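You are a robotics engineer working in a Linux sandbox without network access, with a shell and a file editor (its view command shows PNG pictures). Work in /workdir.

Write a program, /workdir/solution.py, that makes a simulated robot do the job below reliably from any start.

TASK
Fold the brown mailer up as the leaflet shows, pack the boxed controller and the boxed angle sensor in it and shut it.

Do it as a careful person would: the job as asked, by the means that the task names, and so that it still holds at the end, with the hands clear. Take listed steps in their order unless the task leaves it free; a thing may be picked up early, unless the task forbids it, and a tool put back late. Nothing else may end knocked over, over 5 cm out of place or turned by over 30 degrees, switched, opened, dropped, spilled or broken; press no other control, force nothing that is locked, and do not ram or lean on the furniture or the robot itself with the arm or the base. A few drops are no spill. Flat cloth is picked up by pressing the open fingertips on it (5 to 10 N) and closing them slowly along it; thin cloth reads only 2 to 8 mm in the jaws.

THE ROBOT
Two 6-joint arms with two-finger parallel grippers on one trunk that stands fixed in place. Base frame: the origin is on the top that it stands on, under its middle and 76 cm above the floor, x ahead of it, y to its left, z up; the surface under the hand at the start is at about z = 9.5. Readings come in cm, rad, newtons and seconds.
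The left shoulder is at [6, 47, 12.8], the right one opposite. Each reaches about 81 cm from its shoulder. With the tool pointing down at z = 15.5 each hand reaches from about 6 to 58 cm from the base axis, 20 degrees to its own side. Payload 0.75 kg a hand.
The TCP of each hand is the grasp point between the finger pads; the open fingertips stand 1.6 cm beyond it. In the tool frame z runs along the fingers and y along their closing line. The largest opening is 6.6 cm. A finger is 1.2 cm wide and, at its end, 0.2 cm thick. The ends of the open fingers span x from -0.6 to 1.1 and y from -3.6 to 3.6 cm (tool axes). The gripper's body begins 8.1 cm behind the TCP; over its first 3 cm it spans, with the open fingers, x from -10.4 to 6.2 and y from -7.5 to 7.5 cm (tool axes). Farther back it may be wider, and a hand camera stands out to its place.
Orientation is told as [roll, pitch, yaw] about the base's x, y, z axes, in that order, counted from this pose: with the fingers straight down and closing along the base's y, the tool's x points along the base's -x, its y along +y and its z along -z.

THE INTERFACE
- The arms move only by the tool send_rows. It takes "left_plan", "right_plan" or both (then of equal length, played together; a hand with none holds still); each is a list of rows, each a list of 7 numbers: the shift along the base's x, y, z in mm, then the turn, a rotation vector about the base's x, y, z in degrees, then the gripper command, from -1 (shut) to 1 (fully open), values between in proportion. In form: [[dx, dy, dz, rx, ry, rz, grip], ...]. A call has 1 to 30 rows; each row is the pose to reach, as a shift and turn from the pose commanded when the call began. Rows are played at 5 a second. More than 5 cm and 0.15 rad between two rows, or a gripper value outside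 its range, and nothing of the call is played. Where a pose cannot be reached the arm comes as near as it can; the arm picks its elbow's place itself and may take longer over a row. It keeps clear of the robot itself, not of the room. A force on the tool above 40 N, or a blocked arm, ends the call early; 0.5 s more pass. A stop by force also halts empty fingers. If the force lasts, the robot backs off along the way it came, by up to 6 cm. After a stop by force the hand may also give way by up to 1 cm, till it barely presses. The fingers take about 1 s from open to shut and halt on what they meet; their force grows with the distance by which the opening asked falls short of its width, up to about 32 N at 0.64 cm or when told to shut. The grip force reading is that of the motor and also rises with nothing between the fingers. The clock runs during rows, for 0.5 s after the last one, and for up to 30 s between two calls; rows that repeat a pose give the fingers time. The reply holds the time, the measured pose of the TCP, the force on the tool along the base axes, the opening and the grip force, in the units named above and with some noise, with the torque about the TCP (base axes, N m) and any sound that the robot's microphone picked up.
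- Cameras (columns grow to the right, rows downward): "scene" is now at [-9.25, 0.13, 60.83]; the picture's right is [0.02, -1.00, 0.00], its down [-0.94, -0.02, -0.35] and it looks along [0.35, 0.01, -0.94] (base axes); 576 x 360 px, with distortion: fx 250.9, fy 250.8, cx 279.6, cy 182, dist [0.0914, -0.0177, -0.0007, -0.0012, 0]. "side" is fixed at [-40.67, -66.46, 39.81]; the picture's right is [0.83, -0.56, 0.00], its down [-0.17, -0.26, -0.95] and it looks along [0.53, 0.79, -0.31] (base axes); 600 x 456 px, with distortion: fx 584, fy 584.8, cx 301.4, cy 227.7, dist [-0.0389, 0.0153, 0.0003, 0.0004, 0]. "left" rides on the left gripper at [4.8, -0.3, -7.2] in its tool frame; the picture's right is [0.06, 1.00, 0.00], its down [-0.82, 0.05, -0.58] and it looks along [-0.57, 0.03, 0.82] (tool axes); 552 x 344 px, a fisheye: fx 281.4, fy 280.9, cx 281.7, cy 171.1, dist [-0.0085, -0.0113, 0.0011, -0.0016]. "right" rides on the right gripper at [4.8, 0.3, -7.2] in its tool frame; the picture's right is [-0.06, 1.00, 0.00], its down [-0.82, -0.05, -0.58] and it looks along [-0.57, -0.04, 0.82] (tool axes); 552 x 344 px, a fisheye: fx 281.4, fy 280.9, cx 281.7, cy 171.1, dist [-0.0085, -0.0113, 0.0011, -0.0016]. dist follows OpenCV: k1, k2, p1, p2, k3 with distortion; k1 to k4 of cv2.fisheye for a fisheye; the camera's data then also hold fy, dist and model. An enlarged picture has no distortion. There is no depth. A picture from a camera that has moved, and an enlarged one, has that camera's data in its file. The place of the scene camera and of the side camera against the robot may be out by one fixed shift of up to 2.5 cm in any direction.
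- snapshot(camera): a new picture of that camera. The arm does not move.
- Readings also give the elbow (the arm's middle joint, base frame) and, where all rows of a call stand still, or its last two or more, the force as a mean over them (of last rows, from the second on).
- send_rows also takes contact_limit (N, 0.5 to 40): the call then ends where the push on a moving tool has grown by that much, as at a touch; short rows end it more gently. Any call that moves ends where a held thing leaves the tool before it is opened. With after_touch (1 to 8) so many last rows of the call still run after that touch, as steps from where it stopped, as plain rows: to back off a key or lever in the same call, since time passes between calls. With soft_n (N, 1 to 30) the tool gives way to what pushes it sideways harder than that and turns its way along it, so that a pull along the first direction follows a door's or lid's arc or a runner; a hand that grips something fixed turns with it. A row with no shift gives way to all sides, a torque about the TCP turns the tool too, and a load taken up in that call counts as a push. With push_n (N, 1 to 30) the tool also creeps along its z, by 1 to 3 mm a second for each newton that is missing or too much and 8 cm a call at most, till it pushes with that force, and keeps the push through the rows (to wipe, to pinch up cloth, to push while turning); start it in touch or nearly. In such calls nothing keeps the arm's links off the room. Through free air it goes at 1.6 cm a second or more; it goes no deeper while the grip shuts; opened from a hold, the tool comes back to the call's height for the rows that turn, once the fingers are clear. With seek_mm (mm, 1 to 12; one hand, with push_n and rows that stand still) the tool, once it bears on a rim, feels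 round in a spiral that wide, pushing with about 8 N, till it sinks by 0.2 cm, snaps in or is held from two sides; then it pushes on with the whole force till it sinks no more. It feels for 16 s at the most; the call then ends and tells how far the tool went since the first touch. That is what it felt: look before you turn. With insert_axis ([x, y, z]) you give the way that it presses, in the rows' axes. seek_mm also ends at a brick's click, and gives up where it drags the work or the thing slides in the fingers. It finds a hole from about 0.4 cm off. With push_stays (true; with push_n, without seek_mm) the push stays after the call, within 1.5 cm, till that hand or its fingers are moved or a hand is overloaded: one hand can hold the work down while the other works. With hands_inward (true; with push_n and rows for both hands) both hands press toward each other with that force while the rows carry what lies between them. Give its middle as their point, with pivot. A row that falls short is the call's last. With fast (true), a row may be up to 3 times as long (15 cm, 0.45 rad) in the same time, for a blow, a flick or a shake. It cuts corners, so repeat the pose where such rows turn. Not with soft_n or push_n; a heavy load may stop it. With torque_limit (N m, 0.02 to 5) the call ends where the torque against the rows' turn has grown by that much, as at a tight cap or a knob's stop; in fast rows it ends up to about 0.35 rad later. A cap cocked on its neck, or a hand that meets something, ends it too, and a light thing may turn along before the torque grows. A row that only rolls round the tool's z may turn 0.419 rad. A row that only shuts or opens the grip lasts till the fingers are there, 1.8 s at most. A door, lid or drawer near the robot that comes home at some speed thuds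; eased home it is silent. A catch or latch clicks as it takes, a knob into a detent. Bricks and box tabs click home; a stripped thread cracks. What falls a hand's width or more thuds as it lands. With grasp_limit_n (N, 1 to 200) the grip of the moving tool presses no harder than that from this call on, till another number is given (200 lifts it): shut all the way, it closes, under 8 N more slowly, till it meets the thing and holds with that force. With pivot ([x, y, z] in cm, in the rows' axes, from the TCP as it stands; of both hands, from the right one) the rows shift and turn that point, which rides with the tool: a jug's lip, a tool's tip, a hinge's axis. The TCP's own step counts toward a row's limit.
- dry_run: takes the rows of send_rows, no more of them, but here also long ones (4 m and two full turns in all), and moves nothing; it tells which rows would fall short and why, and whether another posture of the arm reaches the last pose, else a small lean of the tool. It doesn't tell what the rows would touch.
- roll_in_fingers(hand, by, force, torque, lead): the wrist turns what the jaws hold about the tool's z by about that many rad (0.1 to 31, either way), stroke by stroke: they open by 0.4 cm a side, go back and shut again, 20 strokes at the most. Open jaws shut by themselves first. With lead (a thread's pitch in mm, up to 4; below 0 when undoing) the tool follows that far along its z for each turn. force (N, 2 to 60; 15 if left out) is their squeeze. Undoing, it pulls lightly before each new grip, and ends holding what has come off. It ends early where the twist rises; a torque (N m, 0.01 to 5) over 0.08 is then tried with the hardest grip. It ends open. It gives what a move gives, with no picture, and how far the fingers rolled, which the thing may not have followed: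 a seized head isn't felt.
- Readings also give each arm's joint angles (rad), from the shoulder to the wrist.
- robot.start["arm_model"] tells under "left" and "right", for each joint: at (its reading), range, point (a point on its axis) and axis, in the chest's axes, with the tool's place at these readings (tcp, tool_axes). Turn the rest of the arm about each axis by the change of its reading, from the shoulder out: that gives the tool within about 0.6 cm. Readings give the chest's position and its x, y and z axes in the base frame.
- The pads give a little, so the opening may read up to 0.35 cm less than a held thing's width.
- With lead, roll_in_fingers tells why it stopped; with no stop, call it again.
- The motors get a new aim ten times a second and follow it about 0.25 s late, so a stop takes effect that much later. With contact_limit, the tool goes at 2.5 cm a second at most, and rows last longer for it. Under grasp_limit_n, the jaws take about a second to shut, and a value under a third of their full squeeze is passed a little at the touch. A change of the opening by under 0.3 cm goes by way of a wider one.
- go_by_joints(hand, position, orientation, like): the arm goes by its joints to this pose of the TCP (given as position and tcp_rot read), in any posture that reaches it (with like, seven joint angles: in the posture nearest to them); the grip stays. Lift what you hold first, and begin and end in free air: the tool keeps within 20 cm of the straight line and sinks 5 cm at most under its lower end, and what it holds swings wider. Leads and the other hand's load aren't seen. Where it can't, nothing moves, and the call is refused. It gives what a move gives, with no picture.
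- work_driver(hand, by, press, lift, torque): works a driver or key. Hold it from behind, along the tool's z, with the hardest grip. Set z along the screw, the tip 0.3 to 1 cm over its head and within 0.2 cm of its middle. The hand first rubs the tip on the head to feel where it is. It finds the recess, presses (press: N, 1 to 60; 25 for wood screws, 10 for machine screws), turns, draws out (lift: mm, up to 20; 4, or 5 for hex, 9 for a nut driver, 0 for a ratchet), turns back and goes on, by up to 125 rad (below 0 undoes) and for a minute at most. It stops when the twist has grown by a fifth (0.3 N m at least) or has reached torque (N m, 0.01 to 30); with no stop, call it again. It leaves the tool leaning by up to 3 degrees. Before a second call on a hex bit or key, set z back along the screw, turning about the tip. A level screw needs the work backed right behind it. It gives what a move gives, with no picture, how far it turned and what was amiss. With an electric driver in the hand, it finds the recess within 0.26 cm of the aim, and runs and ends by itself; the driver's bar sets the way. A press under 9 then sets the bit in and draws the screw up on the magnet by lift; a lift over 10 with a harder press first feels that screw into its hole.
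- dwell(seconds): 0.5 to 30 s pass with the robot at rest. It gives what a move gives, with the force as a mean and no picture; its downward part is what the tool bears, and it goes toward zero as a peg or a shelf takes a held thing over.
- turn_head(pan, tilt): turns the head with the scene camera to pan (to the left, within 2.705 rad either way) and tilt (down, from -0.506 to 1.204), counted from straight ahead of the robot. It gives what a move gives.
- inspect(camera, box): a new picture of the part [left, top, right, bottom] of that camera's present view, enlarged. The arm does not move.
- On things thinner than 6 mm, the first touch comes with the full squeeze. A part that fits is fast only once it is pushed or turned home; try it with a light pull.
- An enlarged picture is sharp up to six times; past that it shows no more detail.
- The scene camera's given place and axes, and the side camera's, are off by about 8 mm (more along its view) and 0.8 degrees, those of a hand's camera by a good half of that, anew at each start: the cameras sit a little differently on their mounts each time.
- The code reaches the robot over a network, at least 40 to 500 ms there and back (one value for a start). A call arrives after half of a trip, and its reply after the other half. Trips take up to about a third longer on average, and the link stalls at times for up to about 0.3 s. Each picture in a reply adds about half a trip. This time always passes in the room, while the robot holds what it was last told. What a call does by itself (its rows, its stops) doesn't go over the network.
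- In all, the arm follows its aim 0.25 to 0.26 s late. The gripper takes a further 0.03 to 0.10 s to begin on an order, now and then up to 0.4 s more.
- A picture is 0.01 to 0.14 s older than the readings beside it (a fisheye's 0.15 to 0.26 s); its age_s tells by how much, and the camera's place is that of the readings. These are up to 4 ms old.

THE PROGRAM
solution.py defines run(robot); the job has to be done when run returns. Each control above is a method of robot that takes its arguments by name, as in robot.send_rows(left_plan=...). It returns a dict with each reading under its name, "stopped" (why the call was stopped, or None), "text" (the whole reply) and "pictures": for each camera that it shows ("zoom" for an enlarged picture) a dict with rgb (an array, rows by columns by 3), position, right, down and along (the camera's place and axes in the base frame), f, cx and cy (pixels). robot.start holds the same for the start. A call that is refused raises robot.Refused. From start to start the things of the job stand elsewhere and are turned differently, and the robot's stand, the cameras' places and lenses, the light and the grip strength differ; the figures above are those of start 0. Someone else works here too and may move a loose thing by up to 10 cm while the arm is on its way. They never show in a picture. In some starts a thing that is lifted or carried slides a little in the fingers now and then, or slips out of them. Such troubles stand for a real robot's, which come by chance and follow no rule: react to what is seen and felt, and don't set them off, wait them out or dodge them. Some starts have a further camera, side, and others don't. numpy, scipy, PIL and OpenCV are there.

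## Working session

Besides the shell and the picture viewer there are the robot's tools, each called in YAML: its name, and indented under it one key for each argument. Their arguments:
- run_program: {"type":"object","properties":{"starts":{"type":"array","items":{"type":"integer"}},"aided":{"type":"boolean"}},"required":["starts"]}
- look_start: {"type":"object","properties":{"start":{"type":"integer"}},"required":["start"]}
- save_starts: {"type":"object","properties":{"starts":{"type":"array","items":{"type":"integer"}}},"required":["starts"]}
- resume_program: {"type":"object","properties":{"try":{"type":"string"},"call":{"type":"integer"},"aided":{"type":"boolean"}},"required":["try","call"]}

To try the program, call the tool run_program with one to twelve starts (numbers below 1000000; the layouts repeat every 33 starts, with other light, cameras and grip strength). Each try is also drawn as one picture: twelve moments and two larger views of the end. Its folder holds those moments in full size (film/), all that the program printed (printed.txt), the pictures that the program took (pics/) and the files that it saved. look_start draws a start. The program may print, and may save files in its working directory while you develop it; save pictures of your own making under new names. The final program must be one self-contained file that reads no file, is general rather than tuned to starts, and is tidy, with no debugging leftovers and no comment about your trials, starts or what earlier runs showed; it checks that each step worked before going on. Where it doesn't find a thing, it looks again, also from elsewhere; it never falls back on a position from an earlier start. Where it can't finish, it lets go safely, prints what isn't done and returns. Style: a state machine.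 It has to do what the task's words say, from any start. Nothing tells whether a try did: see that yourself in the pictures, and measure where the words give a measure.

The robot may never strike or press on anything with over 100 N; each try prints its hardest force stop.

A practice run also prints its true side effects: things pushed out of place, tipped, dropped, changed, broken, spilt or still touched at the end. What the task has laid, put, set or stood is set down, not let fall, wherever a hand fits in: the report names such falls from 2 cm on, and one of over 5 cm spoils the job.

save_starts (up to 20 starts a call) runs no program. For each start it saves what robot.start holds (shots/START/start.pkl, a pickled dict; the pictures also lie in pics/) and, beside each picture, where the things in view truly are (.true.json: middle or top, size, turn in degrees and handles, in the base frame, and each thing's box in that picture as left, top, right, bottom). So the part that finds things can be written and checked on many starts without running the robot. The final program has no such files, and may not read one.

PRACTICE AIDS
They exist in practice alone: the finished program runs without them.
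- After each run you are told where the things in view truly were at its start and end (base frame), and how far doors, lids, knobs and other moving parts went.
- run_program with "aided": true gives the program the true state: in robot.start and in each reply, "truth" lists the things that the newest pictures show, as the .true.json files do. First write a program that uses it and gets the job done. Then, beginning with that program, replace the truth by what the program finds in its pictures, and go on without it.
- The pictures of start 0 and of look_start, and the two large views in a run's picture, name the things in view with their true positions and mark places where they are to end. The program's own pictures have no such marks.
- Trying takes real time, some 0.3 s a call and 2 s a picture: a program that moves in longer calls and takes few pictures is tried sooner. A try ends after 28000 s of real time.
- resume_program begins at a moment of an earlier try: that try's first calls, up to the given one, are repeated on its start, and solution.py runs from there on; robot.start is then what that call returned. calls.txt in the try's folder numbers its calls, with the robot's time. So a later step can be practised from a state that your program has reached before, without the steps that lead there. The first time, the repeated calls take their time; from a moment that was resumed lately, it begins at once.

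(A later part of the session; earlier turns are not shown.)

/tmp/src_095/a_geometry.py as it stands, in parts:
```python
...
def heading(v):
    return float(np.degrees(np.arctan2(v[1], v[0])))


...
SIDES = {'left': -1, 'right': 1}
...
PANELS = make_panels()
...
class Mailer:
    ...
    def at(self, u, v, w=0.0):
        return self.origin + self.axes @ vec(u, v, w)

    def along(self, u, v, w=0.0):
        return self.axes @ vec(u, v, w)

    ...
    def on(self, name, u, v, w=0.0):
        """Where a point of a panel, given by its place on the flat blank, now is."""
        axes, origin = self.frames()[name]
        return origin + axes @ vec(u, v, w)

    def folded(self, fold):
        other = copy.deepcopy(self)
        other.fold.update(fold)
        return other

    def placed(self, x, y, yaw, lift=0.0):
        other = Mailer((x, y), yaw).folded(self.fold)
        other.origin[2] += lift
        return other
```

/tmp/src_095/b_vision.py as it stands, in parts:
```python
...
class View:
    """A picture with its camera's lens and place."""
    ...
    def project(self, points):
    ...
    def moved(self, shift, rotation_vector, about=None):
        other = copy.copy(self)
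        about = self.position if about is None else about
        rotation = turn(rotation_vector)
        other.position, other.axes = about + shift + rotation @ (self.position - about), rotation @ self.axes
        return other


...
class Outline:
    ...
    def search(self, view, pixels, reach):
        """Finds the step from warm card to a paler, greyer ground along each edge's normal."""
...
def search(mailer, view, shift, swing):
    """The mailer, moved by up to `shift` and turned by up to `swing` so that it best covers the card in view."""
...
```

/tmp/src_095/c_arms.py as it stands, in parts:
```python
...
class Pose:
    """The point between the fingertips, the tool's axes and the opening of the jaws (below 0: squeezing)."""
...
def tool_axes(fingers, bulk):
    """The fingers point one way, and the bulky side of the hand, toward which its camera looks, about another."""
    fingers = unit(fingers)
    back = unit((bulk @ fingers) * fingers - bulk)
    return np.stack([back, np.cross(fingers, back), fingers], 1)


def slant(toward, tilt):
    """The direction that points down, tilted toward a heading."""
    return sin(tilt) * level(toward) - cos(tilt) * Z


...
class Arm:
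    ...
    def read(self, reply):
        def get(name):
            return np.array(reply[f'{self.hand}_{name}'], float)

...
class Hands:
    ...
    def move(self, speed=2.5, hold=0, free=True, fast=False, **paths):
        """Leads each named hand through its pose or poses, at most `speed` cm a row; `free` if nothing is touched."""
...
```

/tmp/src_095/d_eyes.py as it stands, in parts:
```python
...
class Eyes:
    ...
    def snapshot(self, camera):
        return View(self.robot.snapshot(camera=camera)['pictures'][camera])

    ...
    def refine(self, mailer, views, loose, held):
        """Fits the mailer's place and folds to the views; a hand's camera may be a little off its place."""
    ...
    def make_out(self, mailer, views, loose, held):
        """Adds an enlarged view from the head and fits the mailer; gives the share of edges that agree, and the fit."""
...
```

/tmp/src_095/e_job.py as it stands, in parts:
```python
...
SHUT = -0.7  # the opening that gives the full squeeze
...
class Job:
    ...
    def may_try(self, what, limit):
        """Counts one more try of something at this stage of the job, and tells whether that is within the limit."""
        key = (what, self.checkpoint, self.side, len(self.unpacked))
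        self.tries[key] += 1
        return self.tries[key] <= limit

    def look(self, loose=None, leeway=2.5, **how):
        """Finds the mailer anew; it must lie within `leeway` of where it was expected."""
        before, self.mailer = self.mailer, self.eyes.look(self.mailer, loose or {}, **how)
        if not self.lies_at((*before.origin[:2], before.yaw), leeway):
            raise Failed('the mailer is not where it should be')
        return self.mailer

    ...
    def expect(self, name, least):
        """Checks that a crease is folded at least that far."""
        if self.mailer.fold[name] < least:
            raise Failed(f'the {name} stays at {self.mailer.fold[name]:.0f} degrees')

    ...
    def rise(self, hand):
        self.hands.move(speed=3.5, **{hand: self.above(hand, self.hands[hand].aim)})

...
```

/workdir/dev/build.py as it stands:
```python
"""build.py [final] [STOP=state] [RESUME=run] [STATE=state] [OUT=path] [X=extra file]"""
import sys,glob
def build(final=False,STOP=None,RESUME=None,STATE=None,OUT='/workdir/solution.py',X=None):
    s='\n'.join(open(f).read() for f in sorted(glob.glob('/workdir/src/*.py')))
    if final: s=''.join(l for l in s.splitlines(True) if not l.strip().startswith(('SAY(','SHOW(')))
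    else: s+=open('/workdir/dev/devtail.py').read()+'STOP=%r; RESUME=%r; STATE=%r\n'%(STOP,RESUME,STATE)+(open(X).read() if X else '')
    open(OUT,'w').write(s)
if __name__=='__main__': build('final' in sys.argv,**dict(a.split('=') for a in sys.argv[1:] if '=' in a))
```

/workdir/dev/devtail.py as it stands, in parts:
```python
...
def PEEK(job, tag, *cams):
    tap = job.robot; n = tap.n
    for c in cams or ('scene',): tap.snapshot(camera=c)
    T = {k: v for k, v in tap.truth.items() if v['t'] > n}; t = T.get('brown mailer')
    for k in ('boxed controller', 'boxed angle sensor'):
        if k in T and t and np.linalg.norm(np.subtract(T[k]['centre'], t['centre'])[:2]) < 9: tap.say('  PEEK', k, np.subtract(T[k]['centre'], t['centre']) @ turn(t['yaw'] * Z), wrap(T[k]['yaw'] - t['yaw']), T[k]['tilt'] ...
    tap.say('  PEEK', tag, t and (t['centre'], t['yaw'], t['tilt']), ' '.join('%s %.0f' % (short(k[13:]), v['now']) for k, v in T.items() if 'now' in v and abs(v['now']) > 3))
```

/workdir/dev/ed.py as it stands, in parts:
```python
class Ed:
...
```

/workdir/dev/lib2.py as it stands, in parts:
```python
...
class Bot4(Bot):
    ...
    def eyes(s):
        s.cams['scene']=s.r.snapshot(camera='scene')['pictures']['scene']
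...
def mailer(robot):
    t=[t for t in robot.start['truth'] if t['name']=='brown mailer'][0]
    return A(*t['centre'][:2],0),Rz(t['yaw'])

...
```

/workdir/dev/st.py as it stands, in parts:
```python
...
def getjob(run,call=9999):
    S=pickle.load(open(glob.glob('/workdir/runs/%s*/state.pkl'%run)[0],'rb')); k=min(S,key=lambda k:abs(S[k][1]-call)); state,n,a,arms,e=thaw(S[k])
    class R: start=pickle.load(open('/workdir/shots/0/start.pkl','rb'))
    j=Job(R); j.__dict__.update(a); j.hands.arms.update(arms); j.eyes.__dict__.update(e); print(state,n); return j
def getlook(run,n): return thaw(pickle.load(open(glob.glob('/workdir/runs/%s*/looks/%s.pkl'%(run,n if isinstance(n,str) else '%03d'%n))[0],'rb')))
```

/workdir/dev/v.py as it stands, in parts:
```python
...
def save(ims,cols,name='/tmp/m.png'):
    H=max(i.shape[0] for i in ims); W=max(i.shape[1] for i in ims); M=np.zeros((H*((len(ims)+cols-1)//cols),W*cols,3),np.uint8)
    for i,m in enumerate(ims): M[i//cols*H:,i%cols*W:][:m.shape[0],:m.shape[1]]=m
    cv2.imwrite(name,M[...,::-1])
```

```bash
cd /workdir && python3 dev/build.py STOP=turn_to_pack && cat dev/sum.py | head -30
```

```text
"""sum.py N [N2] : one-screen summary of runs N..N2"""
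import sys,glob,re
a=int(sys.argv[1]); b=int(sys.argv[2]) if len(sys.argv)>2 else 999
for d in sorted(glob.glob('/workdir/runs/*')):
    n=int(d.split('/')[-1][:3])
    if not a<=n<=b: continue
    try: L=open(d+'/log.txt').read().splitlines()
    except FileNotFoundError: print(d,'no log'); continue
    o=[]; st=None; last=''; lo=1; bad=[]; err=0
    def g(l,k):
        m=re.search(r' %s (-?\d+)(/-?\d+)?'%k,l); return k+(m[1]+(m[2] or '') if m else '0')
    for l in L:
        w=l.split()
        if w[2]=='look':
            last=l; lo=min(lo,float(w[4]))
            m=re.search(r'err \[\s*(\S+)\s+(\S+)',l)
            if m: err=max(err,abs(float(m[1])),abs(float(m[2])))
        if w[2] in('STATE','END'):
            if st=='turn_to_back': o.append(g(last,'FW'))
            if st=='fold_back': o.append(g(last,'BW'))
            if st=='straighten_back' and 'LIW' not in last: o.append(g(last,'BW'))
            if st=='fold_tuck': o.append(g(last,'TF'))
            if st=='press_lid': o.append(g(last,'L')+g(last,'BW'))
            if st=='bring_to_edge': o.append('d')
            if st=='fold_ear': o.append('e')
            if st=='make_room': o.append('room')
            st=w[3]
        if w[2]=='squeezed': o.append('sq'+w[-1])
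        if 'click' in l: o.append('clk')
        if w[2]=='true': t=re.search(r'\[\s*(\S+)\s+(\S+)\s+\S+\s*\] (\S+)',l); t='%s(%.1f,%.1f,%.0f)'%(w[3][0],float(t[1]),float(t[2]),float(t[3])); o+=[t]*([t]!=o[-1:])
```

run_program:
  starts: [222]
  aided: true

```text
start 222: the program ran to its end; ended at 483 s after 232 calls; force stops 1, the hardest at 40 N; side effects: none; picture: runs/097_start222/film.png
truly, at the start (base frame, cm): brown mailer middle [7.1, 28.1, 0.1], turned -103.0 degrees; boxed controller middle [14.3, -19.5, 1.4], turned 169.0 degrees; brown mailer inside top [7.4, 28.0, 0.3], turned -103.0 degrees; boxed angle sensor middle [15.9, -10.9, 1.4], turned 169.0 degrees; black sensor wire middle [46.6, -41.9, 15.7]; white sensor cable middle [36.1, -39.7, 11.2]; yellow motor wire middle [43.8, -37.4, 12.4]; white motor wire middle [43.4, -36.7, 12.9]; long rod middle [46.8, -42.4, 32.3], turned to 97.0 degrees (shut 0.0, open 97.0); motor rig middle [45.3, -26.4, 20.3], turned -90.0 degrees; black test lead middle [31.9, -34.3, 11.1]; wire-frame motor driver middle [42.6, -31.3, 11.4], turned -90.0 degrees; black crocodile clip middle [36.7, -29.5, 12.6], turned -90.0 degrees; black crocodile clip middle [39.6, -27.1, 13.3], turned -90.0 degrees; mailer leaflet middle [48.4, 43.1, 13.3], turned -92.0 degrees; yellow pointer middle [38.7, -24.0, 14.1], turned to 97.0 degrees (shut 0.0, open 140.0)
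truly, at the end (base frame, cm): brown mailer middle [10.0, 10.5, 0.1], turned 153.0 degrees; boxed controller middle [14.3, -19.5, 1.4], turned 169.0 degrees; brown mailer inside top [9.8, 10.1, 0.3], turned 153.0 degrees; boxed angle sensor middle [15.9, -10.9, 1.4], turned 169.0 degrees; brown mailer tuck flap middle [6.6, 4.1, 18.5], turned to 0.6 degrees (shut 90.0, open 0.0); brown mailer right lid wing middle [-1.4, 9.3, 11.0], turned to 0.5 degrees (shut 90.0, open 0.0); brown mailer lid middle [7.1, 4.9, 11.0], turned to -0.2 degrees (shut 90.0, open 0.0); brown mailer right wall top middle [2.9, 14.2, 6.4], turned to 88.7 degrees (shut 90.0, open 0.0); red motor switch middle [28.8, -11.0, 11.8], turned to 12.0 degrees (shut -12.0, open 12.0); black switch box middle [28.8, -11.0, 10.5], turned -90.0 degrees; brown mailer left lid wing middle [15.5, 0.6, 11.0], turned to 1.2 degrees (shut 90.0, open 0.0); red supply lead middle [30.0, -25.0, 10.1]; brown mailer right front ear middle [4.3, 16.9, 3.3], turned to 89.4 degrees (shut 90.0, open 0.0); brown mailer right inner wall middle [3.2, 14.0, 3.3], turned to 90.7 degrees (shut 90.0, open 0.0); brown mailer right outer wall middle [2.7, 14.3, 3.3], turned to 89.7 degrees (shut 90.0, open 0.0); grey spares tray middle [15.1, -15.3, 0.5], turned 169.0 degrees
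truly, parts that move: long rod turns from 0 (shut) to 97 (open) degrees: 97 at the start, 97 to 97 on the way, 97 at the end; yellow pointer turns from 0 (shut) to 140 (open) degrees: 97 at the start, 97 to 97 on the way, 97 at the end; red motor switch turns from -12 (shut) to 12 (open) degrees: 12 at the start, 12 to 12 on the way, 12 at the end; brown mailer back wall turns from 90 (shut) to 0 (open) degrees: -0 at the start, -0 to 157.8 on the way, 82.8 at the end; brown mailer left back ear turns from 90 (shut) to 0 (open) degrees: 0 at the start, -50.2 to 154.1 on the way, 89.4 at the end; brown mailer lid turns from 90 (shut) to 0 (open) degrees: -0 at the start, -1.1 to 9.5 on the way, -0.2 at the end; brown mailer left lid wing turns from 90 (shut) to 0 (open) degrees: 0 at the start, 0 to 1.4 on the way, 1.2 at the end; brown mailer left outer wall turns from 90 (shut) to 0 (open) degrees: -0 at the start, -0 to 91.1 on the way, 89.5 at the end
bring_to_edge: the move was stopped: stopped in row 7 (left hand): the force on the tool passed its limit at 40 N (the readings are from after the stop); the commanded pose is now the measured one
```

```bash
cd /workdir && L=runs/097_start222/log.txt; sed -n '/STATE bring_to_edge/,/STATE raise_front/p' $L | grep -v TEXT | cut -c1-190 | head -24; echo ...; grep -v TEXT $L | awk '/STATE fold_ear/{n++} n>=1' | grep -v "squeezed\|dragged\|pressed\|hold" | sed 's/at \[.*tilt [0-9.]*//' | cut -c1-210 | tail -42
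```

```text
56 #27 STATE bring_to_edge
63 #30   look 345 0.96 at [ 7.7  28.16  0.1 ] yaw -103.6 err [0.6  0.06 0.  ] -0.6 tilt 0
68 #32   press l tip [11.08 27.22  0.21] err [-0.02 -0.12  0.26] rot [-0.21 -0.12 -0.3 ] F [-1.8  4.3 21.1] w 0.01
70 #33 FAILED bring_to_edge the move was stopped: stopped in row 7 (left hand): the force on the tool passed its limit at 40 N (the readings are from after the stop); the commanded pose is n
70 #33 STATE recover
81 #43   look 330 0.92 at [ 4.63 25.1   0.1 ] yaw -103.4 err [ 0.63  0.1  -0.  ] -0.4 tilt 0
81 #43 STATE bring_to_edge
86 #46   look 337 0.91 at [ 4.61 25.09  0.1 ] yaw -103.4 err [0.61 0.09 0.  ] -0.4 tilt 0
90 #48   press l tip [ 7.95 24.23  0.19] err [-0.07 -0.05  0.24] rot [ 0.13  0.13 -0.03] F [-0.5  6.2 28.1] w 0.02
92 #49   dragged l tip [ 2.85 20.04  0.21] err [ 0.33 -0.3   0.26] rot [-0.21 -0.09  0.22] F [ 3.6  5.8 10.8] w 0.02
95 #52   look 298 0.93 at [-0.38 20.99  0.1 ] yaw -104.3 err [0.72 0.09 0.  ] -0.3 tilt 0
95 #52 STATE bring_to_edge
95 #52 STATE raise_front
...
232 #110 STATE fold_ear
246 #115   ear l tip [ 3.25 14.58  1.71] err [-0.06  0.04 -0.08] rot [ 0.12 -0.02  0.34] F [2.3 3.4 1.1] w 0.0
249 #118   look 390 0.94  FW 80/80 BW 82/83 LFE 82/80 LBE -26/-26 RBE -27/-26
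249 #118 STATE fold_ear
260 #121   ear l tip [ 4.93 21.63  1.78] err [ 0.   -0.12 -0.02] rot [ 0.23 -0.1  -0.09] F [-3.3 -3.3 -1.5] w 0.0
264 #124   look 384 0.94  FW 80/80 BW 78/79 LFE 82/80 LBE 83/79 RBE -27/-26
264 #124 STATE raise_side
282 #131   up l tip [ 5.26 16.89 13.05] err [-0.29  0.16 -0.13] rot [-0.09  0.17 -0.17] F [-3.7 -3.7  0. ] w 6.6
282 #131   up r tip [13.78 10.49  3.76] err [0.11 0.29 1.1 ] rot [ 0.99 -0.06 -0.39] F [ 0.5 -0.8 14.7] w 0.14
285 #134   look 465 0.93  FW 80/80 BW 78/79 LFE 82 LBE 83 LOW 45/43 RBE -25/-19
285 #134 STATE straighten_back
294 #138   look 317 0.95  FW 80/80 BW 86/86 LFE 82 LBE 83/81 LOW 41 RBE -21/-19
296 #139 STATE roll_side
312 #147 STATE lock_side
333 #160 STATE check_side
333 #161   look 215 0.95  FW 87 BW 82 LFE 90/89 LBE 90/89 LOW 91/90 LWT 90/86 LIW 90/94 RBE -20
333 #161 STATE turn_to_side
337 #164   look 205 0.94  FW 87 BW 82 LFE 90/89 LBE 90/89 LOW 91/90 LWT 90/86 LIW 90/94 RBE -19
363 #173   look 256 0.94  FW 87/88 BW 84 LFE 90 LBE 90 LOW 90 LWT 90 LIW 90 RBE -19
368 #176   look 258 0.95  FW 87/88 BW 84/83 LFE 90/89 LBE 90/89 LOW 90/90 LWT 90/84 LIW 90/95 RBE -19
381 #180   bear r tip [18.57  8.89  4.01] err [0.13 0.42 1.15] rot [ 0.58  1.47 -0.16] F [ 2.6  9.6 -0.3] w 0.78
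381 #181   look 229 0.93  FW 87/88 BW 84/83 LFE 90/90 LBE 90/89 LOW 89/90 LWT 90/84 LIW 90/96 RBE -19
381 #181 STATE fold_ear
395 #186   ear l tip [ 7.06 16.46  1.63] err [-0.87  0.05 -0.17] rot [ 0.5   0.52 -0.84] F [-13.2   4.2  -0.2] w 0.0
397 #189   look 271 0.95  FW 87/88 BW 84 LFE 90/89 LBE 90/89 LOW 90/90 LWT 90/84 LIW 90/96 RFE 19/18 RBE -19/-19
397 #189 STATE fold_ear
408 #192   ear l tip [ 7.5  15.82  1.93] err [-0.15 -0.1   0.13] rot [ 0.09 -0.02 -0.15] F [-2.  -4.1 -2.4] w 0.0
411 #195   look 264 0.91  FW 86/88 BW 83 LFE 90/89 LBE 90/89 LOW 88/90 LWT 90/84 LIW 90/96 RFE 82/78 RBE -20/-19
411 #195 STATE fold_ear
422 #198   ear l tip [4.46 9.64 1.77] err [ 0.06 -0.04 -0.03] rot [ 0.    0.13 -0.04] F [0.4 4.7 1.7] w 0.0
425 #201   look 246 0.89  FW 86/88 BW 83 LFE 90/89 LBE 90/89 LOW 88/90 LWT 90/84 LIW 90/97 RFE 82/72 RBE 82/85
425 #201 STATE raise_side
443 #208   up l tip [ 7.13 11.76 13.16] err [-0.28 -0.27 -0.02] rot [-0.13  0.68 -0.34] F [-1.6  3.3  1. ] w 6.59
443 #208   up r tip [18.59  8.85  4.23] err [0.15 0.38 1.37] rot [1.01 1.13 0.17] F [ 0.3 -4.3 -0.7] w 0.7
445 #211   look 380 0.89  FW 84/84 BW 83/83 LFE 90/89 LBE 90/89 LOW 89/90 LWT 90/84 LIW 90/96 RFE 82 RBE 82 ROW 44
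445 #211 STATE straighten_back
445 #211 STATE roll_side
469 #222 STATE lock_side
483 #231 STATE check_side
483 #232   look 214 0.99  FW 83 BW 83 LFE 90 LBE 90 LOW 90 LWT 90 LIW 90 RFE 90/89 RBE 90 ROW 91/90 RWT 90/89 RIW 90/91
483 #232 END turn_to_pack cpu 531
```

```bash
cd /workdir && grep -v TEXT runs/097_start222/log.txt | grep "look" | sed -n '18,40p' | sed 's/ tilt.*//' | cut -c1-110; cat > solution.py <<'EOF'
def run(robot):
    T={}
    for c in ('scene','left','right'):
        for t in robot.snapshot(camera=c).get('truth',[]):
            if 'mailer' in t['name']: T[t['name'][13:]]=t.get('now',(t.get('centre'),t.get('yaw'),t.get('tilt')))
    print(T)
EOF
```

```text
285 #134   look 465 0.93 at [ 9.11 17.12  0.1 ] yaw -12.9 err [0.61 0.02 0.  ] 0.1
294 #138   look 317 0.95 at [ 9.08 17.13  0.1 ] yaw -12.8 err [ 0.58  0.03 -0.  ] 0.2
333 #161   look 215 0.95 at [ 9.04 17.17  0.1 ] yaw -13.0 err [0.54 0.07 0.  ] 0.0
337 #164   look 205 0.94 at [ 9.04 17.19  0.1 ] yaw -12.9 err [0.54 0.09 0.  ] 0.1
363 #173   look 256 0.94 at [10.77 10.64  0.1 ] yaw 152.3 err [0.57 0.14 0.  ] -0.7
368 #176   look 258 0.95 at [10.73 10.65  0.1 ] yaw 152.3 err [0.53 0.15 0.  ] -0.7
381 #181   look 229 0.93 at [10.5  10.71  0.1 ] yaw 151.3 err [ 0.5   0.11 -0.1 ] 0.3
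397 #189   look 271 0.95 at [10.36 10.29  0.1 ] yaw 152.7 err [ 0.56  0.09 -0.3 ] -0.3
411 #195   look 264 0.91 at [10.57 10.63  0.1 ] yaw 151.7 err [ 0.57  0.13 -0.6 ] -0.3
425 #201   look 246 0.89 at [10.68 10.74  0.11] yaw 151.7 err [ 0.58  0.24 -0.79] -0.3
445 #211   look 380 0.89 at [10.44 10.55  0.1 ] yaw 151.7 err [ 0.44  0.15 -0.1 ] -0.3
483 #232   look 214 0.99 at [10.45 10.59  0.1 ] yaw 152.4 err [ 0.45  0.09 -0.  ] -0.6
```

resume_program:
  try: "096_start222"
  call: 198
  aided: true

```text
start 222: the program ran to its end; ended at 414 s after 3 calls; force stops 2, the hardest at 54 N; side effects: mailer left inner is still touched; mailer right front ear is still touched; picture: runs/098_start222/film.png
truly, at the start (base frame, cm): brown mailer middle [7.1, 28.1, 0.1], turned -103.0 degrees; boxed controller middle [14.3, -19.5, 1.4], turned 169.0 degrees; brown mailer inside top [7.4, 28.0, 0.3], turned -103.0 degrees; boxed angle sensor middle [15.9, -10.9, 1.4], turned 169.0 degrees; black sensor wire middle [46.6, -41.9, 15.7]; white sensor cable middle [36.1, -39.7, 11.2]; yellow motor wire middle [43.8, -37.4, 12.4]; white motor wire middle [43.4, -36.7, 12.9]; long rod middle [46.8, -42.4, 32.3], turned to 97.0 degrees (shut 0.0, open 97.0); motor rig middle [45.3, -26.4, 20.3], turned -90.0 degrees; black test lead middle [31.9, -34.3, 11.1]; wire-frame motor driver middle [42.6, -31.3, 11.4], turned -90.0 degrees; black crocodile clip middle [36.7, -29.5, 12.6], turned -90.0 degrees; black crocodile clip middle [39.6, -27.1, 13.3], turned -90.0 degrees; mailer leaflet middle [48.4, 43.1, 13.3], turned -92.0 degrees; yellow pointer middle [38.7, -24.0, 14.1], turned to 97.0 degrees (shut 0.0, open 140.0)
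truly, at the end (base frame, cm): brown mailer middle [1.7, 11.5, 0.9], turned 155.0 degrees; boxed controller middle [14.3, -19.5, 1.4], turned 169.0 degrees; brown mailer inside top [1.5, 11.1, 1.0], turned 155.0 degrees; boxed angle sensor middle [15.9, -10.9, 1.4], turned 169.0 degrees; brown mailer left inner wall middle [15.0, 5.1, 5.1], turned to 53.1 degrees (shut 90.0, open 0.0); brown mailer right front ear middle [-5.4, 20.4, 3.2], turned to 2.1 degrees (shut 90.0, open 0.0); brown mailer left wall top middle [14.9, 5.2, 1.9], turned to 35.6 degrees (shut 90.0, open 0.0); brown mailer left front ear middle [11.6, 10.8, 4.7], turned to 42.1 degrees (shut 90.0, open 0.0); brown mailer left outer wall middle [11.9, 6.6, 1.6], turned to -1.4 degrees (shut 90.0, open 0.0); brown mailer front wall middle [3.6, 16.2, 4.0], turned to 84.2 degrees (shut 90.0, open 0.0); brown mailer left back ear middle [7.9, 5.0, 4.5], turned to 68.9 degrees (shut 90.0, open 0.0); brown mailer right outer wall middle [-8.6, 16.3, 0.1], turned to 0.9 degrees (shut 90.0, open 0.0); brown mailer right wall top middle [-11.7, 17.7, -0.1], turned to 0.0 degrees (shut 90.0, open 0.0); brown mailer right back ear middle [-9.7, 11.2, 3.0], turned to 2.1 degrees (shut 90.0, open 0.0); brown mailer right lid wing middle [-10.1, 10.6, 11.0], turned to 1.1 degrees (shut 90.0, open 0.0); brown mailer right inner wall middle [-14.7, 19.2, -0.3], turned to 0.0 degrees (shut 90.0, open 0.0)
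truly, parts that move: long rod turns from 0 (shut) to 97 (open) degrees: 97 at the start, 97 to 97 on the way, 97 at the end; yellow pointer turns from 0 (shut) to 140 (open) degrees: 97 at the start, 97 to 97 on the way, 97 at the end; red motor switch turns from -12 (shut) to 12 (open) degrees: 12 at the start, 12 to 12 on the way, 12 at the end; brown mailer back wall turns from 90 (shut) to 0 (open) degrees: -0 at the start, -0 to 157.3 on the way, 86.2 at the end; brown mailer left back ear turns from 90 (shut) to 0 (open) degrees: 0 at the start, -47.9 to 142.8 on the way, 68.9 at the end; brown mailer lid turns from 90 (shut) to 0 (open) degrees: -0 at the start, -0.9 to 9.4 on the way, 0.4 at the end; brown mailer left lid wing turns from 90 (shut) to 0 (open) degrees: 0 at the start, 0 to 1.3 on the way, 1.2 at the end; brown mailer left outer wall turns from 90 (shut) to 0 (open) degrees: -0 at the start, -23.4 to 90.4 on the way, -1.4 at the end
{'': ([1.7, 11.5, 0.9], 155.0, 4), 'inside': (None, 155.0, None), 'left inner wall': 53.1, 'right front ear': 2.1, 'left wall top': 35.6, 'left front ear': 42.1, 'left outer wall': -1.4, 'front wall': 84.2, 'left back ear': 68.9, 'right outer wall': 0.9, 'right wall top': 0.0, 'right back ear': 2.1, 'right lid wing': 1.1, 'right inner wall': 0.0}
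```

```bash
cd /workdir && python3 dev/build.py && cat dev/st.py && sed -n 1,45p src/d_eyes.py && cat runs/096_start222/pics/232_zoom.json | head -c 600
```

```text
import json,glob,pickle,sys,time
exec(''.join(open(f).read()+'\n' for f in sorted(glob.glob('/workdir/src/*.py'))))
np.set_printoptions(precision=2,suppress=True,linewidth=170); SAY=print; SHOW=lambda *a:0
def thaw(o):
    if isinstance(o,dict) and '__c' in o:
        x=object.__new__(globals()[o['__c']]); x.__dict__.update(thaw(o['d']))
        if o['__c']=='View':
            y=View(dict(position=x.position,right=x.axes[:,0],down=x.axes[:,1],along=x.axes[:,2],f=1,cx=0,cy=0,rgb=x.rgb)); x.layers=y.layers; x.logs=y.logs; x.cast=y.cast
        return x
    return {k:thaw(v) for k,v in o.items()} if isinstance(o,dict) else type(o)(thaw(v) for v in o) if isinstance(o,(list,tuple)) else o
def getjob(run,call=9999):
    S=pickle.load(open(glob.glob('/workdir/runs/%s*/state.pkl'%run)[0],'rb')); k=min(S,key=lambda k:abs(S[k][1]-call)); state,n,a,arms,e=thaw(S[k])
    class R: start=pickle.load(open('/workdir/shots/0/start.pkl','rb'))
    j=Job(R); j.__dict__.update(a); j.hands.arms.update(arms); j.eyes.__dict__.update(e); print(state,n); return j
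def getlook(run,n): return thaw(pickle.load(open(glob.glob('/workdir/runs/%s*/looks/%s.pkl'%(run,n if isinstance(n,str) else '%03d'%n))[0],'rb')))
# ---------------------------------------------------------------- seeing and calibrating

JOINT_SPREAD = np.radians([1.6, 0.9, 0.9, 2.5, 2.0, 2.5])


class Eyes:
    """Takes pictures, corrects their cameras' places, and finds the mailer in them."""

    def __init__(self, robot, hands):
        self.robot, self.hands = robot, hands
        self.scene = None
        self.scene_fix = (np.zeros(3), np.zeros(3))
        self.mount = {hand: np.zeros(6) for hand in HANDS}

    def snapshot(self, camera):
        return View(self.robot.snapshot(camera=camera)['pictures'][camera])

    def wide(self):
        self.scene = self.snapshot('scene')
        return self.scene.moved(*self.scene_fix)

    def close(self, points):
        """An enlarged part of the scene camera's view that holds these points."""
        pixels = self.scene.moved(*self.scene_fix).project(points)
        low, high = np.maximum(pixels.min(0) - 14, 0), np.minimum(pixels.max(0) + 14, self.scene.size)
        box = [int(v) for v in (*low, *high)]
        return View(self.robot.inspect(camera='scene', box=box)['pictures']['zoom']).moved(*self.scene_fix)

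    def mounted(self, hand, view, joints, zero, mount):
        """A hand camera's view, put where the joint zeros and the camera's mount say that it truly is."""
        (tcp, axes), (true_tcp, true_axes) = forward(hand, joints), forward(hand, joints + zero)
        view = view.moved(axes @ mount[:3], axes @ mount[3:])
        return view.moved(true_tcp - tcp, turn_vector(true_axes @ axes.T), tcp)

    def from_hand(self, hand):
        arm = self.hands[hand]
        return self.mounted(hand, self.snapshot(hand), arm.joints, arm.zero, self.mount[hand])

    def place_camera(self, mailer, view, pivot, starts):
        """Where a camera must be to see the flat blank as it does: the view, its covariance, and the agreement."""
        results = []
        for start in starts:
            first = view.moved(np.zeros(3), start, pivot)
            x, covariance, agree, share = fit(lambda x: (mailer, [first.moved(x[:3], x[3:], pivot)]),
                                              [1.2] * 3 + [4] * 3, (3, 2.2, 1.5, 1, 0.6, 0.4, 0.3))
{"position": [-9.2, 1.02, 60.91], "right": [0.1481, -0.989, 0.0], "down": [-0.9218, -0.138, -0.3624], "along": [0.3584, 0.0537, -0.932], "f": 583.8, "cx": 371.5, "cy": 115.4, "age_s": 0.022}
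```

```bash
cd /workdir && cat > /tmp/ears.py <<'EOF'
exec(open('/workdir/dev/st.py').read())
from PIL import Image
j=getjob('097',201)
def load(run,n):
    p=json.load(open(f'/workdir/runs/{run}/pics/{n}.json')); p['rgb']=np.array(Image.open(f'/workdir/runs/{run}/pics/{n}.png').convert('RGB')); return View(p).moved(*j.eyes.scene_fix)
def draw(m,v,ear_angles):
    im=cv2.resize(v.rgb,None,fx=2,fy=2,interpolation=cv2.INTER_CUBIC)
    for name in ('right front ear','right back ear','right outer wall','right inner wall','front wall'):
        P=np.array([m.on(name,*q) for q in PANELS[name][3]]); cv2.polylines(im,[np.int32(v.project(P)*2+0.5)],True,(0,255,0),1)
    return im
ims=[]
for n,f in (('225_zoom',{'right back ear':-19}),('234_zoom',{}),('246_zoom',{'right wall top':20,'right inner wall':20}),('268_zoom',{'right wall top':20,'right inner wall':30})):
    v=load('096_start222',n)
    m=search(j.mailer.folded(f),v,3,10)
    m,a,s=j.eyes.refine(m,[v],{'right front ear':20,'right back ear':20,'right outer wall':5,'right wall top':15,'right inner wall':15,'front wall':5,'back wall':4},True)
    print(n,a,round(s,2),m.origin,round(m.yaw,1),{k:round(x) for k,x in m.fold.items() if k.startswith(('right','front','back'))})
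    im=draw(m,v,0); c=v.project(m.at(11,0,2))*2; x,y=int(c[0]),int(c[1]); im=cv2.copyMakeBorder(im,300,300,300,300,0); ims.append(im[y+100:y+500,x+120:x+480])
Image.fromarray(np.hstack(ims)).save('/tmp/m.png')
EOF
python3 /tmp/ears.py
```

```text
raise_side 201
225_zoom 207 0.96 [10.4  10.8   0.25] 151.2 {'front wall': 87, 'back wall': 86, 'right front ear': 82, 'right back ear': -18, 'right outer wall': 0, 'right wall top': -3, 'right inner wall': -4, 'right lid wing': 0}
234_zoom 199 0.98 [10.56 10.92  0.33] 151.6 {'front wall': 86, 'back wall': 86, 'right front ear': 82, 'right back ear': 82, 'right outer wall': 2, 'right wall top': 0, 'right inner wall': 2, 'right lid wing': 0}
246_zoom 207 0.87 [10.2  11.27  0.32] 151.0 {'front wall': 82, 'back wall': 85, 'right front ear': 73, 'right back ear': 82, 'right outer wall': 6, 'right wall top': 18, 'right inner wall': 15, 'right lid wing': 0}
268_zoom 262 0.96 [10.89 11.01  0.05] 149.6 {'front wall': 82, 'back wall': 85, 'right front ear': 82, 'right back ear': 82, 'right outer wall': 8, 'right wall top': 17, 'right inner wall': 19, 'right lid wing': 0}
```

View /tmp/m.png

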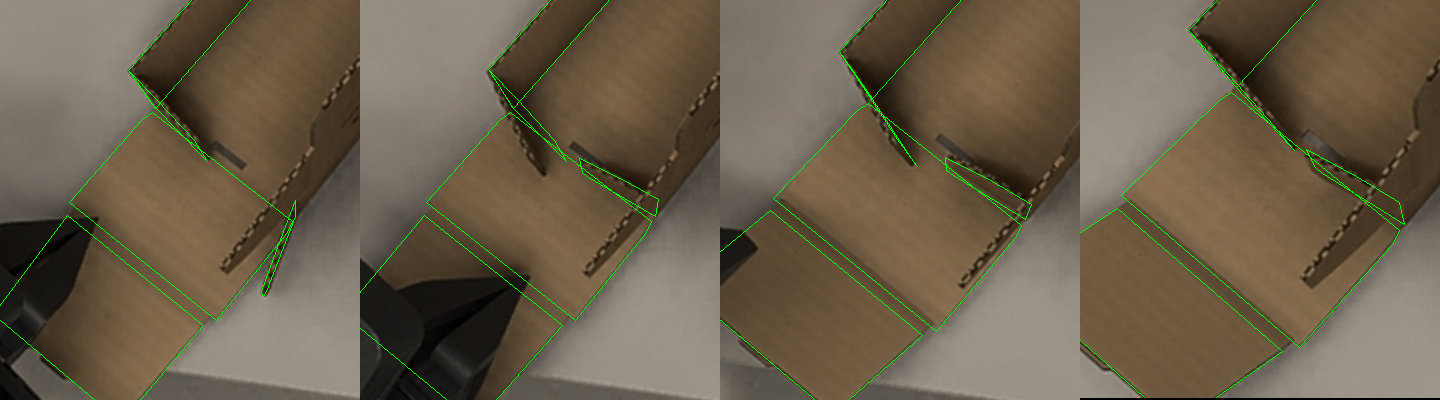

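```bash
cd /workdir && cat > dev/earstat.py <<'EOF'
import glob,re,sys
a=int(sys.argv[1])
for d in sorted(glob.glob('/workdir/runs/*')):
    if int(d.split('/')[-1][:3])<a: continue
    try: L=open(d+'/log.txt').read().splitlines()
    except FileNotFoundError: continue
    o=[];st=None;rows=[]
    for l in L:
        w=l.split()
        if w[2]=='STATE': st=w[3]
        if w[2]=='look' and st in('fold_ear','raise_side'):
            if rows and rows[-1][0]==st and rows[-1][2]: rows.pop()
            rows.append([st,l,True])
        if w[2]=='STATE' and rows: rows[-1][2]=False
    for st,l,_ in rows:
        s='R' if 'LIW' in l else 'L'
        t=lambda k:(lambda m:m[1][1:] if m and m[1] else '?')(re.search(r' %s -?\d+(/-?\d+)?'%k,l))
        z=re.search(r'err \[\s*\S+\s+\S+\s+(\S+?)\s*\]',l)
        o.append('%s%s,%s'%(s,t(s+'FE'),t(s+'BE'))+('z%.1f'%-float(z[1]) if z and float(z[1])<-.25 else '') if st=='fold_ear' else '|')
    if o: print(d.split('/')[-1].replace('start',''),' '.join(o))
EOF
python3 dev/earstat.py 73
```

```text
073_10 L80,-25 L80,80 | R81,-18 R81,86z0.4 |
073_17 L80,-28 L80,82 | R84,-21z0.3 R84,83z0.5 |
073_18 L80,-24 L80,82 | R85,-20 R85,83z0.3 |
073_20 L79,-24 L79,83 | R84,-18z0.4 R77,83z0.6 |
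073_21 L80,-24 L80,81 | R19,-18 R80,-18 R80,84 |
073_22 L80,-26 L80,81 | R83,-19 R83,83z0.4 |
073_23 L82,-30 L82,80 | R82,-26 R82,87z0.3 |
073_24 L80,-30 L80,82 | R84,-22 R83,81z0.4 |
073_25 L85,-29 L84,79 | R19,-22 R81,-22z0.3 R81,84z0.5 |
073_27 L80,-24 L80,81 | R82,-19z0.4 R82,85z0.5 |
073_28 L84,-21 L84,81 | R84,-15 R84,82z0.4 |
073_9 L83,-30 L83,81 | R83,-22 R83,88z0.3 |
076_22 R73,78 R79,78 R79,? R79,78 R79,78 R79,88 | R79,? R79,? R78,88 R78,94 | R78,?
079_34 L83,-30 L83,83 | R85,-22z0.3 R85,85z0.5 |
079_35 L84,-26 L84,83 | R19,-19z0.3 R81,-19z0.5 R81,84z0.7 |
079_36 L82,-25 L82,80 | R82,-18 R82,88 |
079_37 L81,-28 L80,83 | R84,-21z0.3 R82,84z0.4 |
079_38 L84,-30 L84,81 | R85,-22 R85,88 |
079_39 L82,-27 L82,82 | R84,-20z0.4 R84,83z0.6 |
079_41 L80,-31 L80,83 | R83,-23z0.3 R80,81z0.5 |
079_44 L82,-22 L82,82 | R20,-17z0.3 R81,-17z0.4 R81,84z0.4 |
079_62 L80,-25 L80,81 | R83,-18 R83,82z0.3 |
079_63 L82,-29 L82,80 | R83,-22z0.5 R83,86z0.7 |
079_64 L81,-22 L81,81 | R82,-16z0.4 R82,85z0.6 |
079_65 L80,-23 L80,80 | R82,-17 R82,84z0.3 |
088_100 L83,-26 L83,81 | R82,-19 R82,85z0.3 |
088_101 L82,-27 L82,83 | R84,-20z0.5 R84,85z0.7 |
088_102 L80,-28 L80,83 | R83,-21z0.3 R81,83z0.6 |
088_103 L83,-30 L83,84 | R83,-22 R83,89 |
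088_104 L80,-30 L80,83 | R84,-23z0.3 R84,84z0.6 |
088_105 L83,-27 L83,82 | R20,-20z0.3 R80,-21z0.5 R80,84z0.7 |
088_106 L81,-27 L81,80 | R84,-20 R84,83z0.3 |
088_107 L81,-23 L81,82 | R80,-17z0.7 R69,82z1.0 |
088_108 L83,-32 L83,83 | R81,-24z0.8 R81,87z0.5 |
088_109 L82,-25 L82,79 | R80,-19z0.3 R80,84z0.5 |
088_110 L81,-28 L81,82 | R84,-22z0.3 R84,85z0.5 |
088_111 L82,-27 L82,84 | R84,-20 R82,82 |
089_112 L83,-22 L83,79 | R81,-16z0.3 R81,87z0.4 |
089_113 L82,-27 L82,82 | R81,-20z0.4 R81,83z0.7 |
089_114 L82,-29 L82,79 | R84,-22 R84,86z0.4 |
089_115 L82,-27 L82,83 | R19,-20 R80,-20z0.3 R80,84z0.4 |
089_116 L82,-31 L82,83 | R84,-23z0.3 R84,86z0.6 |
089_117 L82,-24 L82,83 | R18,-18 R81,-18 R81,85 |
089_118 L80,-27 L80,83 | R21,-20z0.4 R82,-20z0.6 R82,85z0.7 |
089_119 L82,-24 L82,81 | R19,-18 R82,-18 R82,89 |
089_120 L82,-25 L82,82 | R84,-18 R84,84 |
089_121 L80,-28 L80,82 | R84,-21z0.3 R84,86z0.5 |
089_122 L84,-27 L84,82 | R82,-21 R82,85z0.3 |
089_123 L80,-28 L80,82 | R82,-21z0.3 R80,82z0.5 |
097_222 L80,-26 L80,79 | R18,-19z0.3 R78,-19z0.6 R72,85z0.8 |
```

```bash
cd /workdir && cat > /tmp/hyp.py <<'EOF'
exec(open('/workdir/dev/st.py').read())
from PIL import Image
from multiprocessing import Pool
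j=getjob('097',201)
def load(run,n):
    p=json.load(open(f'/workdir/runs/{run}/pics/{n}.json')); p['rgb']=np.array(Image.open(f'/workdir/runs/{run}/pics/{n}.png').convert('RGB')); return View(p).moved(*j.eyes.scene_fix)
def both(m,views,s):
    W,T,I=(f'{s} {p}' for p in ('outer wall','wall top','inner wall')); o=''
    for f,loose in (({W:42,T:0,I:0},{W:20,'back wall':6}),({W:42,T:0,I:0},{W:20,T:8,I:8,'back wall':6}),({W:5,T:18,I:18},{W:20,T:8,I:8,'back wall':6})):
        j.eyes.close=lambda p:views[-1]
        share,r=j.eyes.make_out(m.folded(f),views[:-1],loose,False)
        o+=' | %.2f %3.0f %3.0f %3.0f'%(share,r.fold[W],r.fold[T],r.fold[I])
    return o
def one(a):
    run,n,s=a; L=getlook(run,n); return run[:3]+run[9:]+' '+s[0]+both(L['prior'],L['views'],s)
for n in ('244_zoom','246_zoom'): print(n,both(j.mailer.placed(*j.mailer.origin[:2],j.mailer.yaw),[load('096_start222',n)],'right'))
jobs=[]
for d in sorted(glob.glob('/workdir/runs/089*'))+glob.glob('/workdir/runs/097*'):
    st=None
    for l in open(d+'/log.txt'):
        w=l.split()
        if w[2]=='STATE': st=w[3]; first=True
        if w[2]=='look' and st=='raise_side' and first: first=False; jobs.append((d.split('/')[-1],int(w[1][1:]),'right' if 'LIW' in l else 'left'))
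with Pool(4) as p: print('\n'.join(p.map(one,jobs)))
EOF
OMP_NUM_THREADS=1 python3 /tmp/hyp.py
```

```text
raise_side 201
244_zoom  | 0.63  25   0   0 | 0.71  15  12  13 | 0.70  13  13  13
246_zoom  | 0.63  26   0   0 | 0.71  14  13  13 | 0.71  13  13  13
089112 l | 0.91  44   0   0 | 0.90  44   0   1 | 0.90  43   1   2
089112 r | 0.90  43   0   2 | 0.92  42   2   1 | 0.78  33  13   9
089113 l | 0.90  45   0   0 | 0.90  45  -0   1 | 0.90  44   1   2
089113 r | 0.79  42   0   2 | 0.83  41   4   1 | 0.77  35   8   8
089114 l | 0.88  45   0   0 | 0.88  44   0   1 | 0.88  43   1   2
089114 r | 0.89  43   0   2 | 0.90  42   3   1 | 0.80  35   8   9
089115 l | 0.90  45   0   0 | 0.90  44   0   1 | 0.90  44   1   2
089115 r | 0.91  44   0   1 | 0.91  43   1   1 | 0.91  43   2   1
089116 l | 0.92  45   0   0 | 0.92  45   0   1 | 0.92  44   1   2
089116 r | 0.89  44   0   4 | 0.92  43  -1   7 | 0.92  43   2   4
089117 l | 0.90  45   0   0 | 0.90  45  -0   1 | 0.90  44   1   2
089117 r | 0.84  44   0   3 | 0.86  41   1   7 | 0.86  40   3   7
089118 l | 0.88  45   0   0 | 0.88  44   0   1 | 0.88  44   1   1
089118 r | 0.90  44   0   2 | 0.90  44   2   1 | 0.80  39   6   7
089119 l | 0.91  45   0   0 | 0.91  44   0   1 | 0.90  43   1   3
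089119 r | 0.87  44   0   1 | 0.89  43   1   1 | 0.88  42  -1   6
089120 l | 0.92  44   0   0 | 0.92  44   0   0 | 0.92  43   1   1
089120 r | 0.93  44   0   1 | 0.93  43   1   1 | 0.82  38   7   8
089121 l | 0.89  45   0   0 | 0.89  44   1   1 | 0.89  44   1   2
089121 r | 0.85  44   0   2 | 0.88  43   2   2 | 0.88  43   2   3
089122 l | 0.90  45   0   1 | 0.90  44   1   1 | 0.89  44   2   2
089122 r | 0.93  44   0   2 | 0.93  43   3   1 | 0.86  39   6   7
089123 l | 0.92  44   0   0 | 0.92  44   0   1 | 0.92  43   1   2
089123 r | 0.90  44   0   3 | 0.91  43   2   3 | 0.91  42   3   3
097222 l | 0.93  45   0   0 | 0.94  44   0   1 | 0.93  43   1   2
097222 r | 0.89  44   0   2 | 0.90  43   1   3 | 0.88  41   4   5
```

```bash
cd /workdir && python3 - <<'EOF'
import sys
sys.path.insert(0,'dev')
from ed import Ed
e=Ed('src/e_job.py')
e("""    for each side: turn_to_side, hold_for_side, fold_ear, raise_side, straighten_back, roll_side, lock_side, check_side
""","""    for each side: turn_to_side, hold_for_side, fold_ear for each ear, nudge_ear, raise_side, straighten_back,
        roll_side, lock_side, check_side
""")
e("""    def hold_for_side(self):
""","""    def curl(self):
        \"\"\"How far the flap of the side in hand is bent over at the top of its outer wall.\"\"\"
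        return self.mailer.fold[f'{self.side} wall top'] + self.mailer.fold[f'{self.side} inner wall']

    def hold_for_side(self):
""")
e("""        return 'fold_ear'

    def come_to""","""        return 'fold_ear' if self.curl() < 18 else 'nudge_ear'

    def come_to""")
e("""        return 'fold_ear' if self.ears else 'raise_side'
""","""        return 'fold_ear' if self.ears else 'nudge_ear'

    def nudge_ear(self):
        \"\"\"Pushes the front ear in once more, for the fingers may have brushed it open into the side flap's way.\"\"\"
        s = SIDES[self.side]
        axes = tool_axes(slant(heading(self.mailer.along(-s, 0)), 45), self.mailer.along(0, 0.2, 1))
        path = [Pose(self.mailer.at(s * u, -1.8, w), axes, SHUT) for u, w in ((13, 5.5), (10.8, 2.6), (7, 2.8))]
        self.come_to(path[0])
        self.hands.move(speed=1.2, free=False, hold=1, left=path[1:])
        SHOW('nudged', 'left')
        self.hands.move(speed=1.5, free=False, left=path[1::-1])
        PEEK(self, 'nudged', 'scene', 'left')
        return 'raise_side'
""")
e("""        self.mailer = self.mailer.folded({f'{self.side} outer wall': 42})
        self.look({f'{self.side} outer wall': 20, 'back wall': 6}, hands=['left'])
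        self.expect(f'{self.side} outer wall', 25)
        return 'straighten_back'
""","""        wall, top, inner = (f'{self.side} {part}' for part in ('outer wall', 'wall top', 'inner wall'))
        self.mailer = self.mailer.folded({wall: 42})
        self.look({wall: 20, top: 8, inner: 8, 'back wall': 6}, hands=['left'])
        if self.mailer.fold[wall] < 25 and self.may_try('raise', 2):
            self.rise('left')
            return 'nudge_ear'
        self.expect(wall, 25)
        return 'straighten_back'
""")
e("""        side, fold = self.side, self.mailer.fold
        first, curl = max(6, fold[f'{side} outer wall'] - 16), fold[f'{side} wall top'] + fold[f'{side} inner wall']
""","""        side, fold, curl = self.side, self.mailer.fold, self.curl()
        first = max(6, fold[f'{side} outer wall'] - 16)
""")
EOF
python3 dev/build.py STOP=turn_to_pack && python3 -m py_compile solution.py
```

```text
(no output)
```

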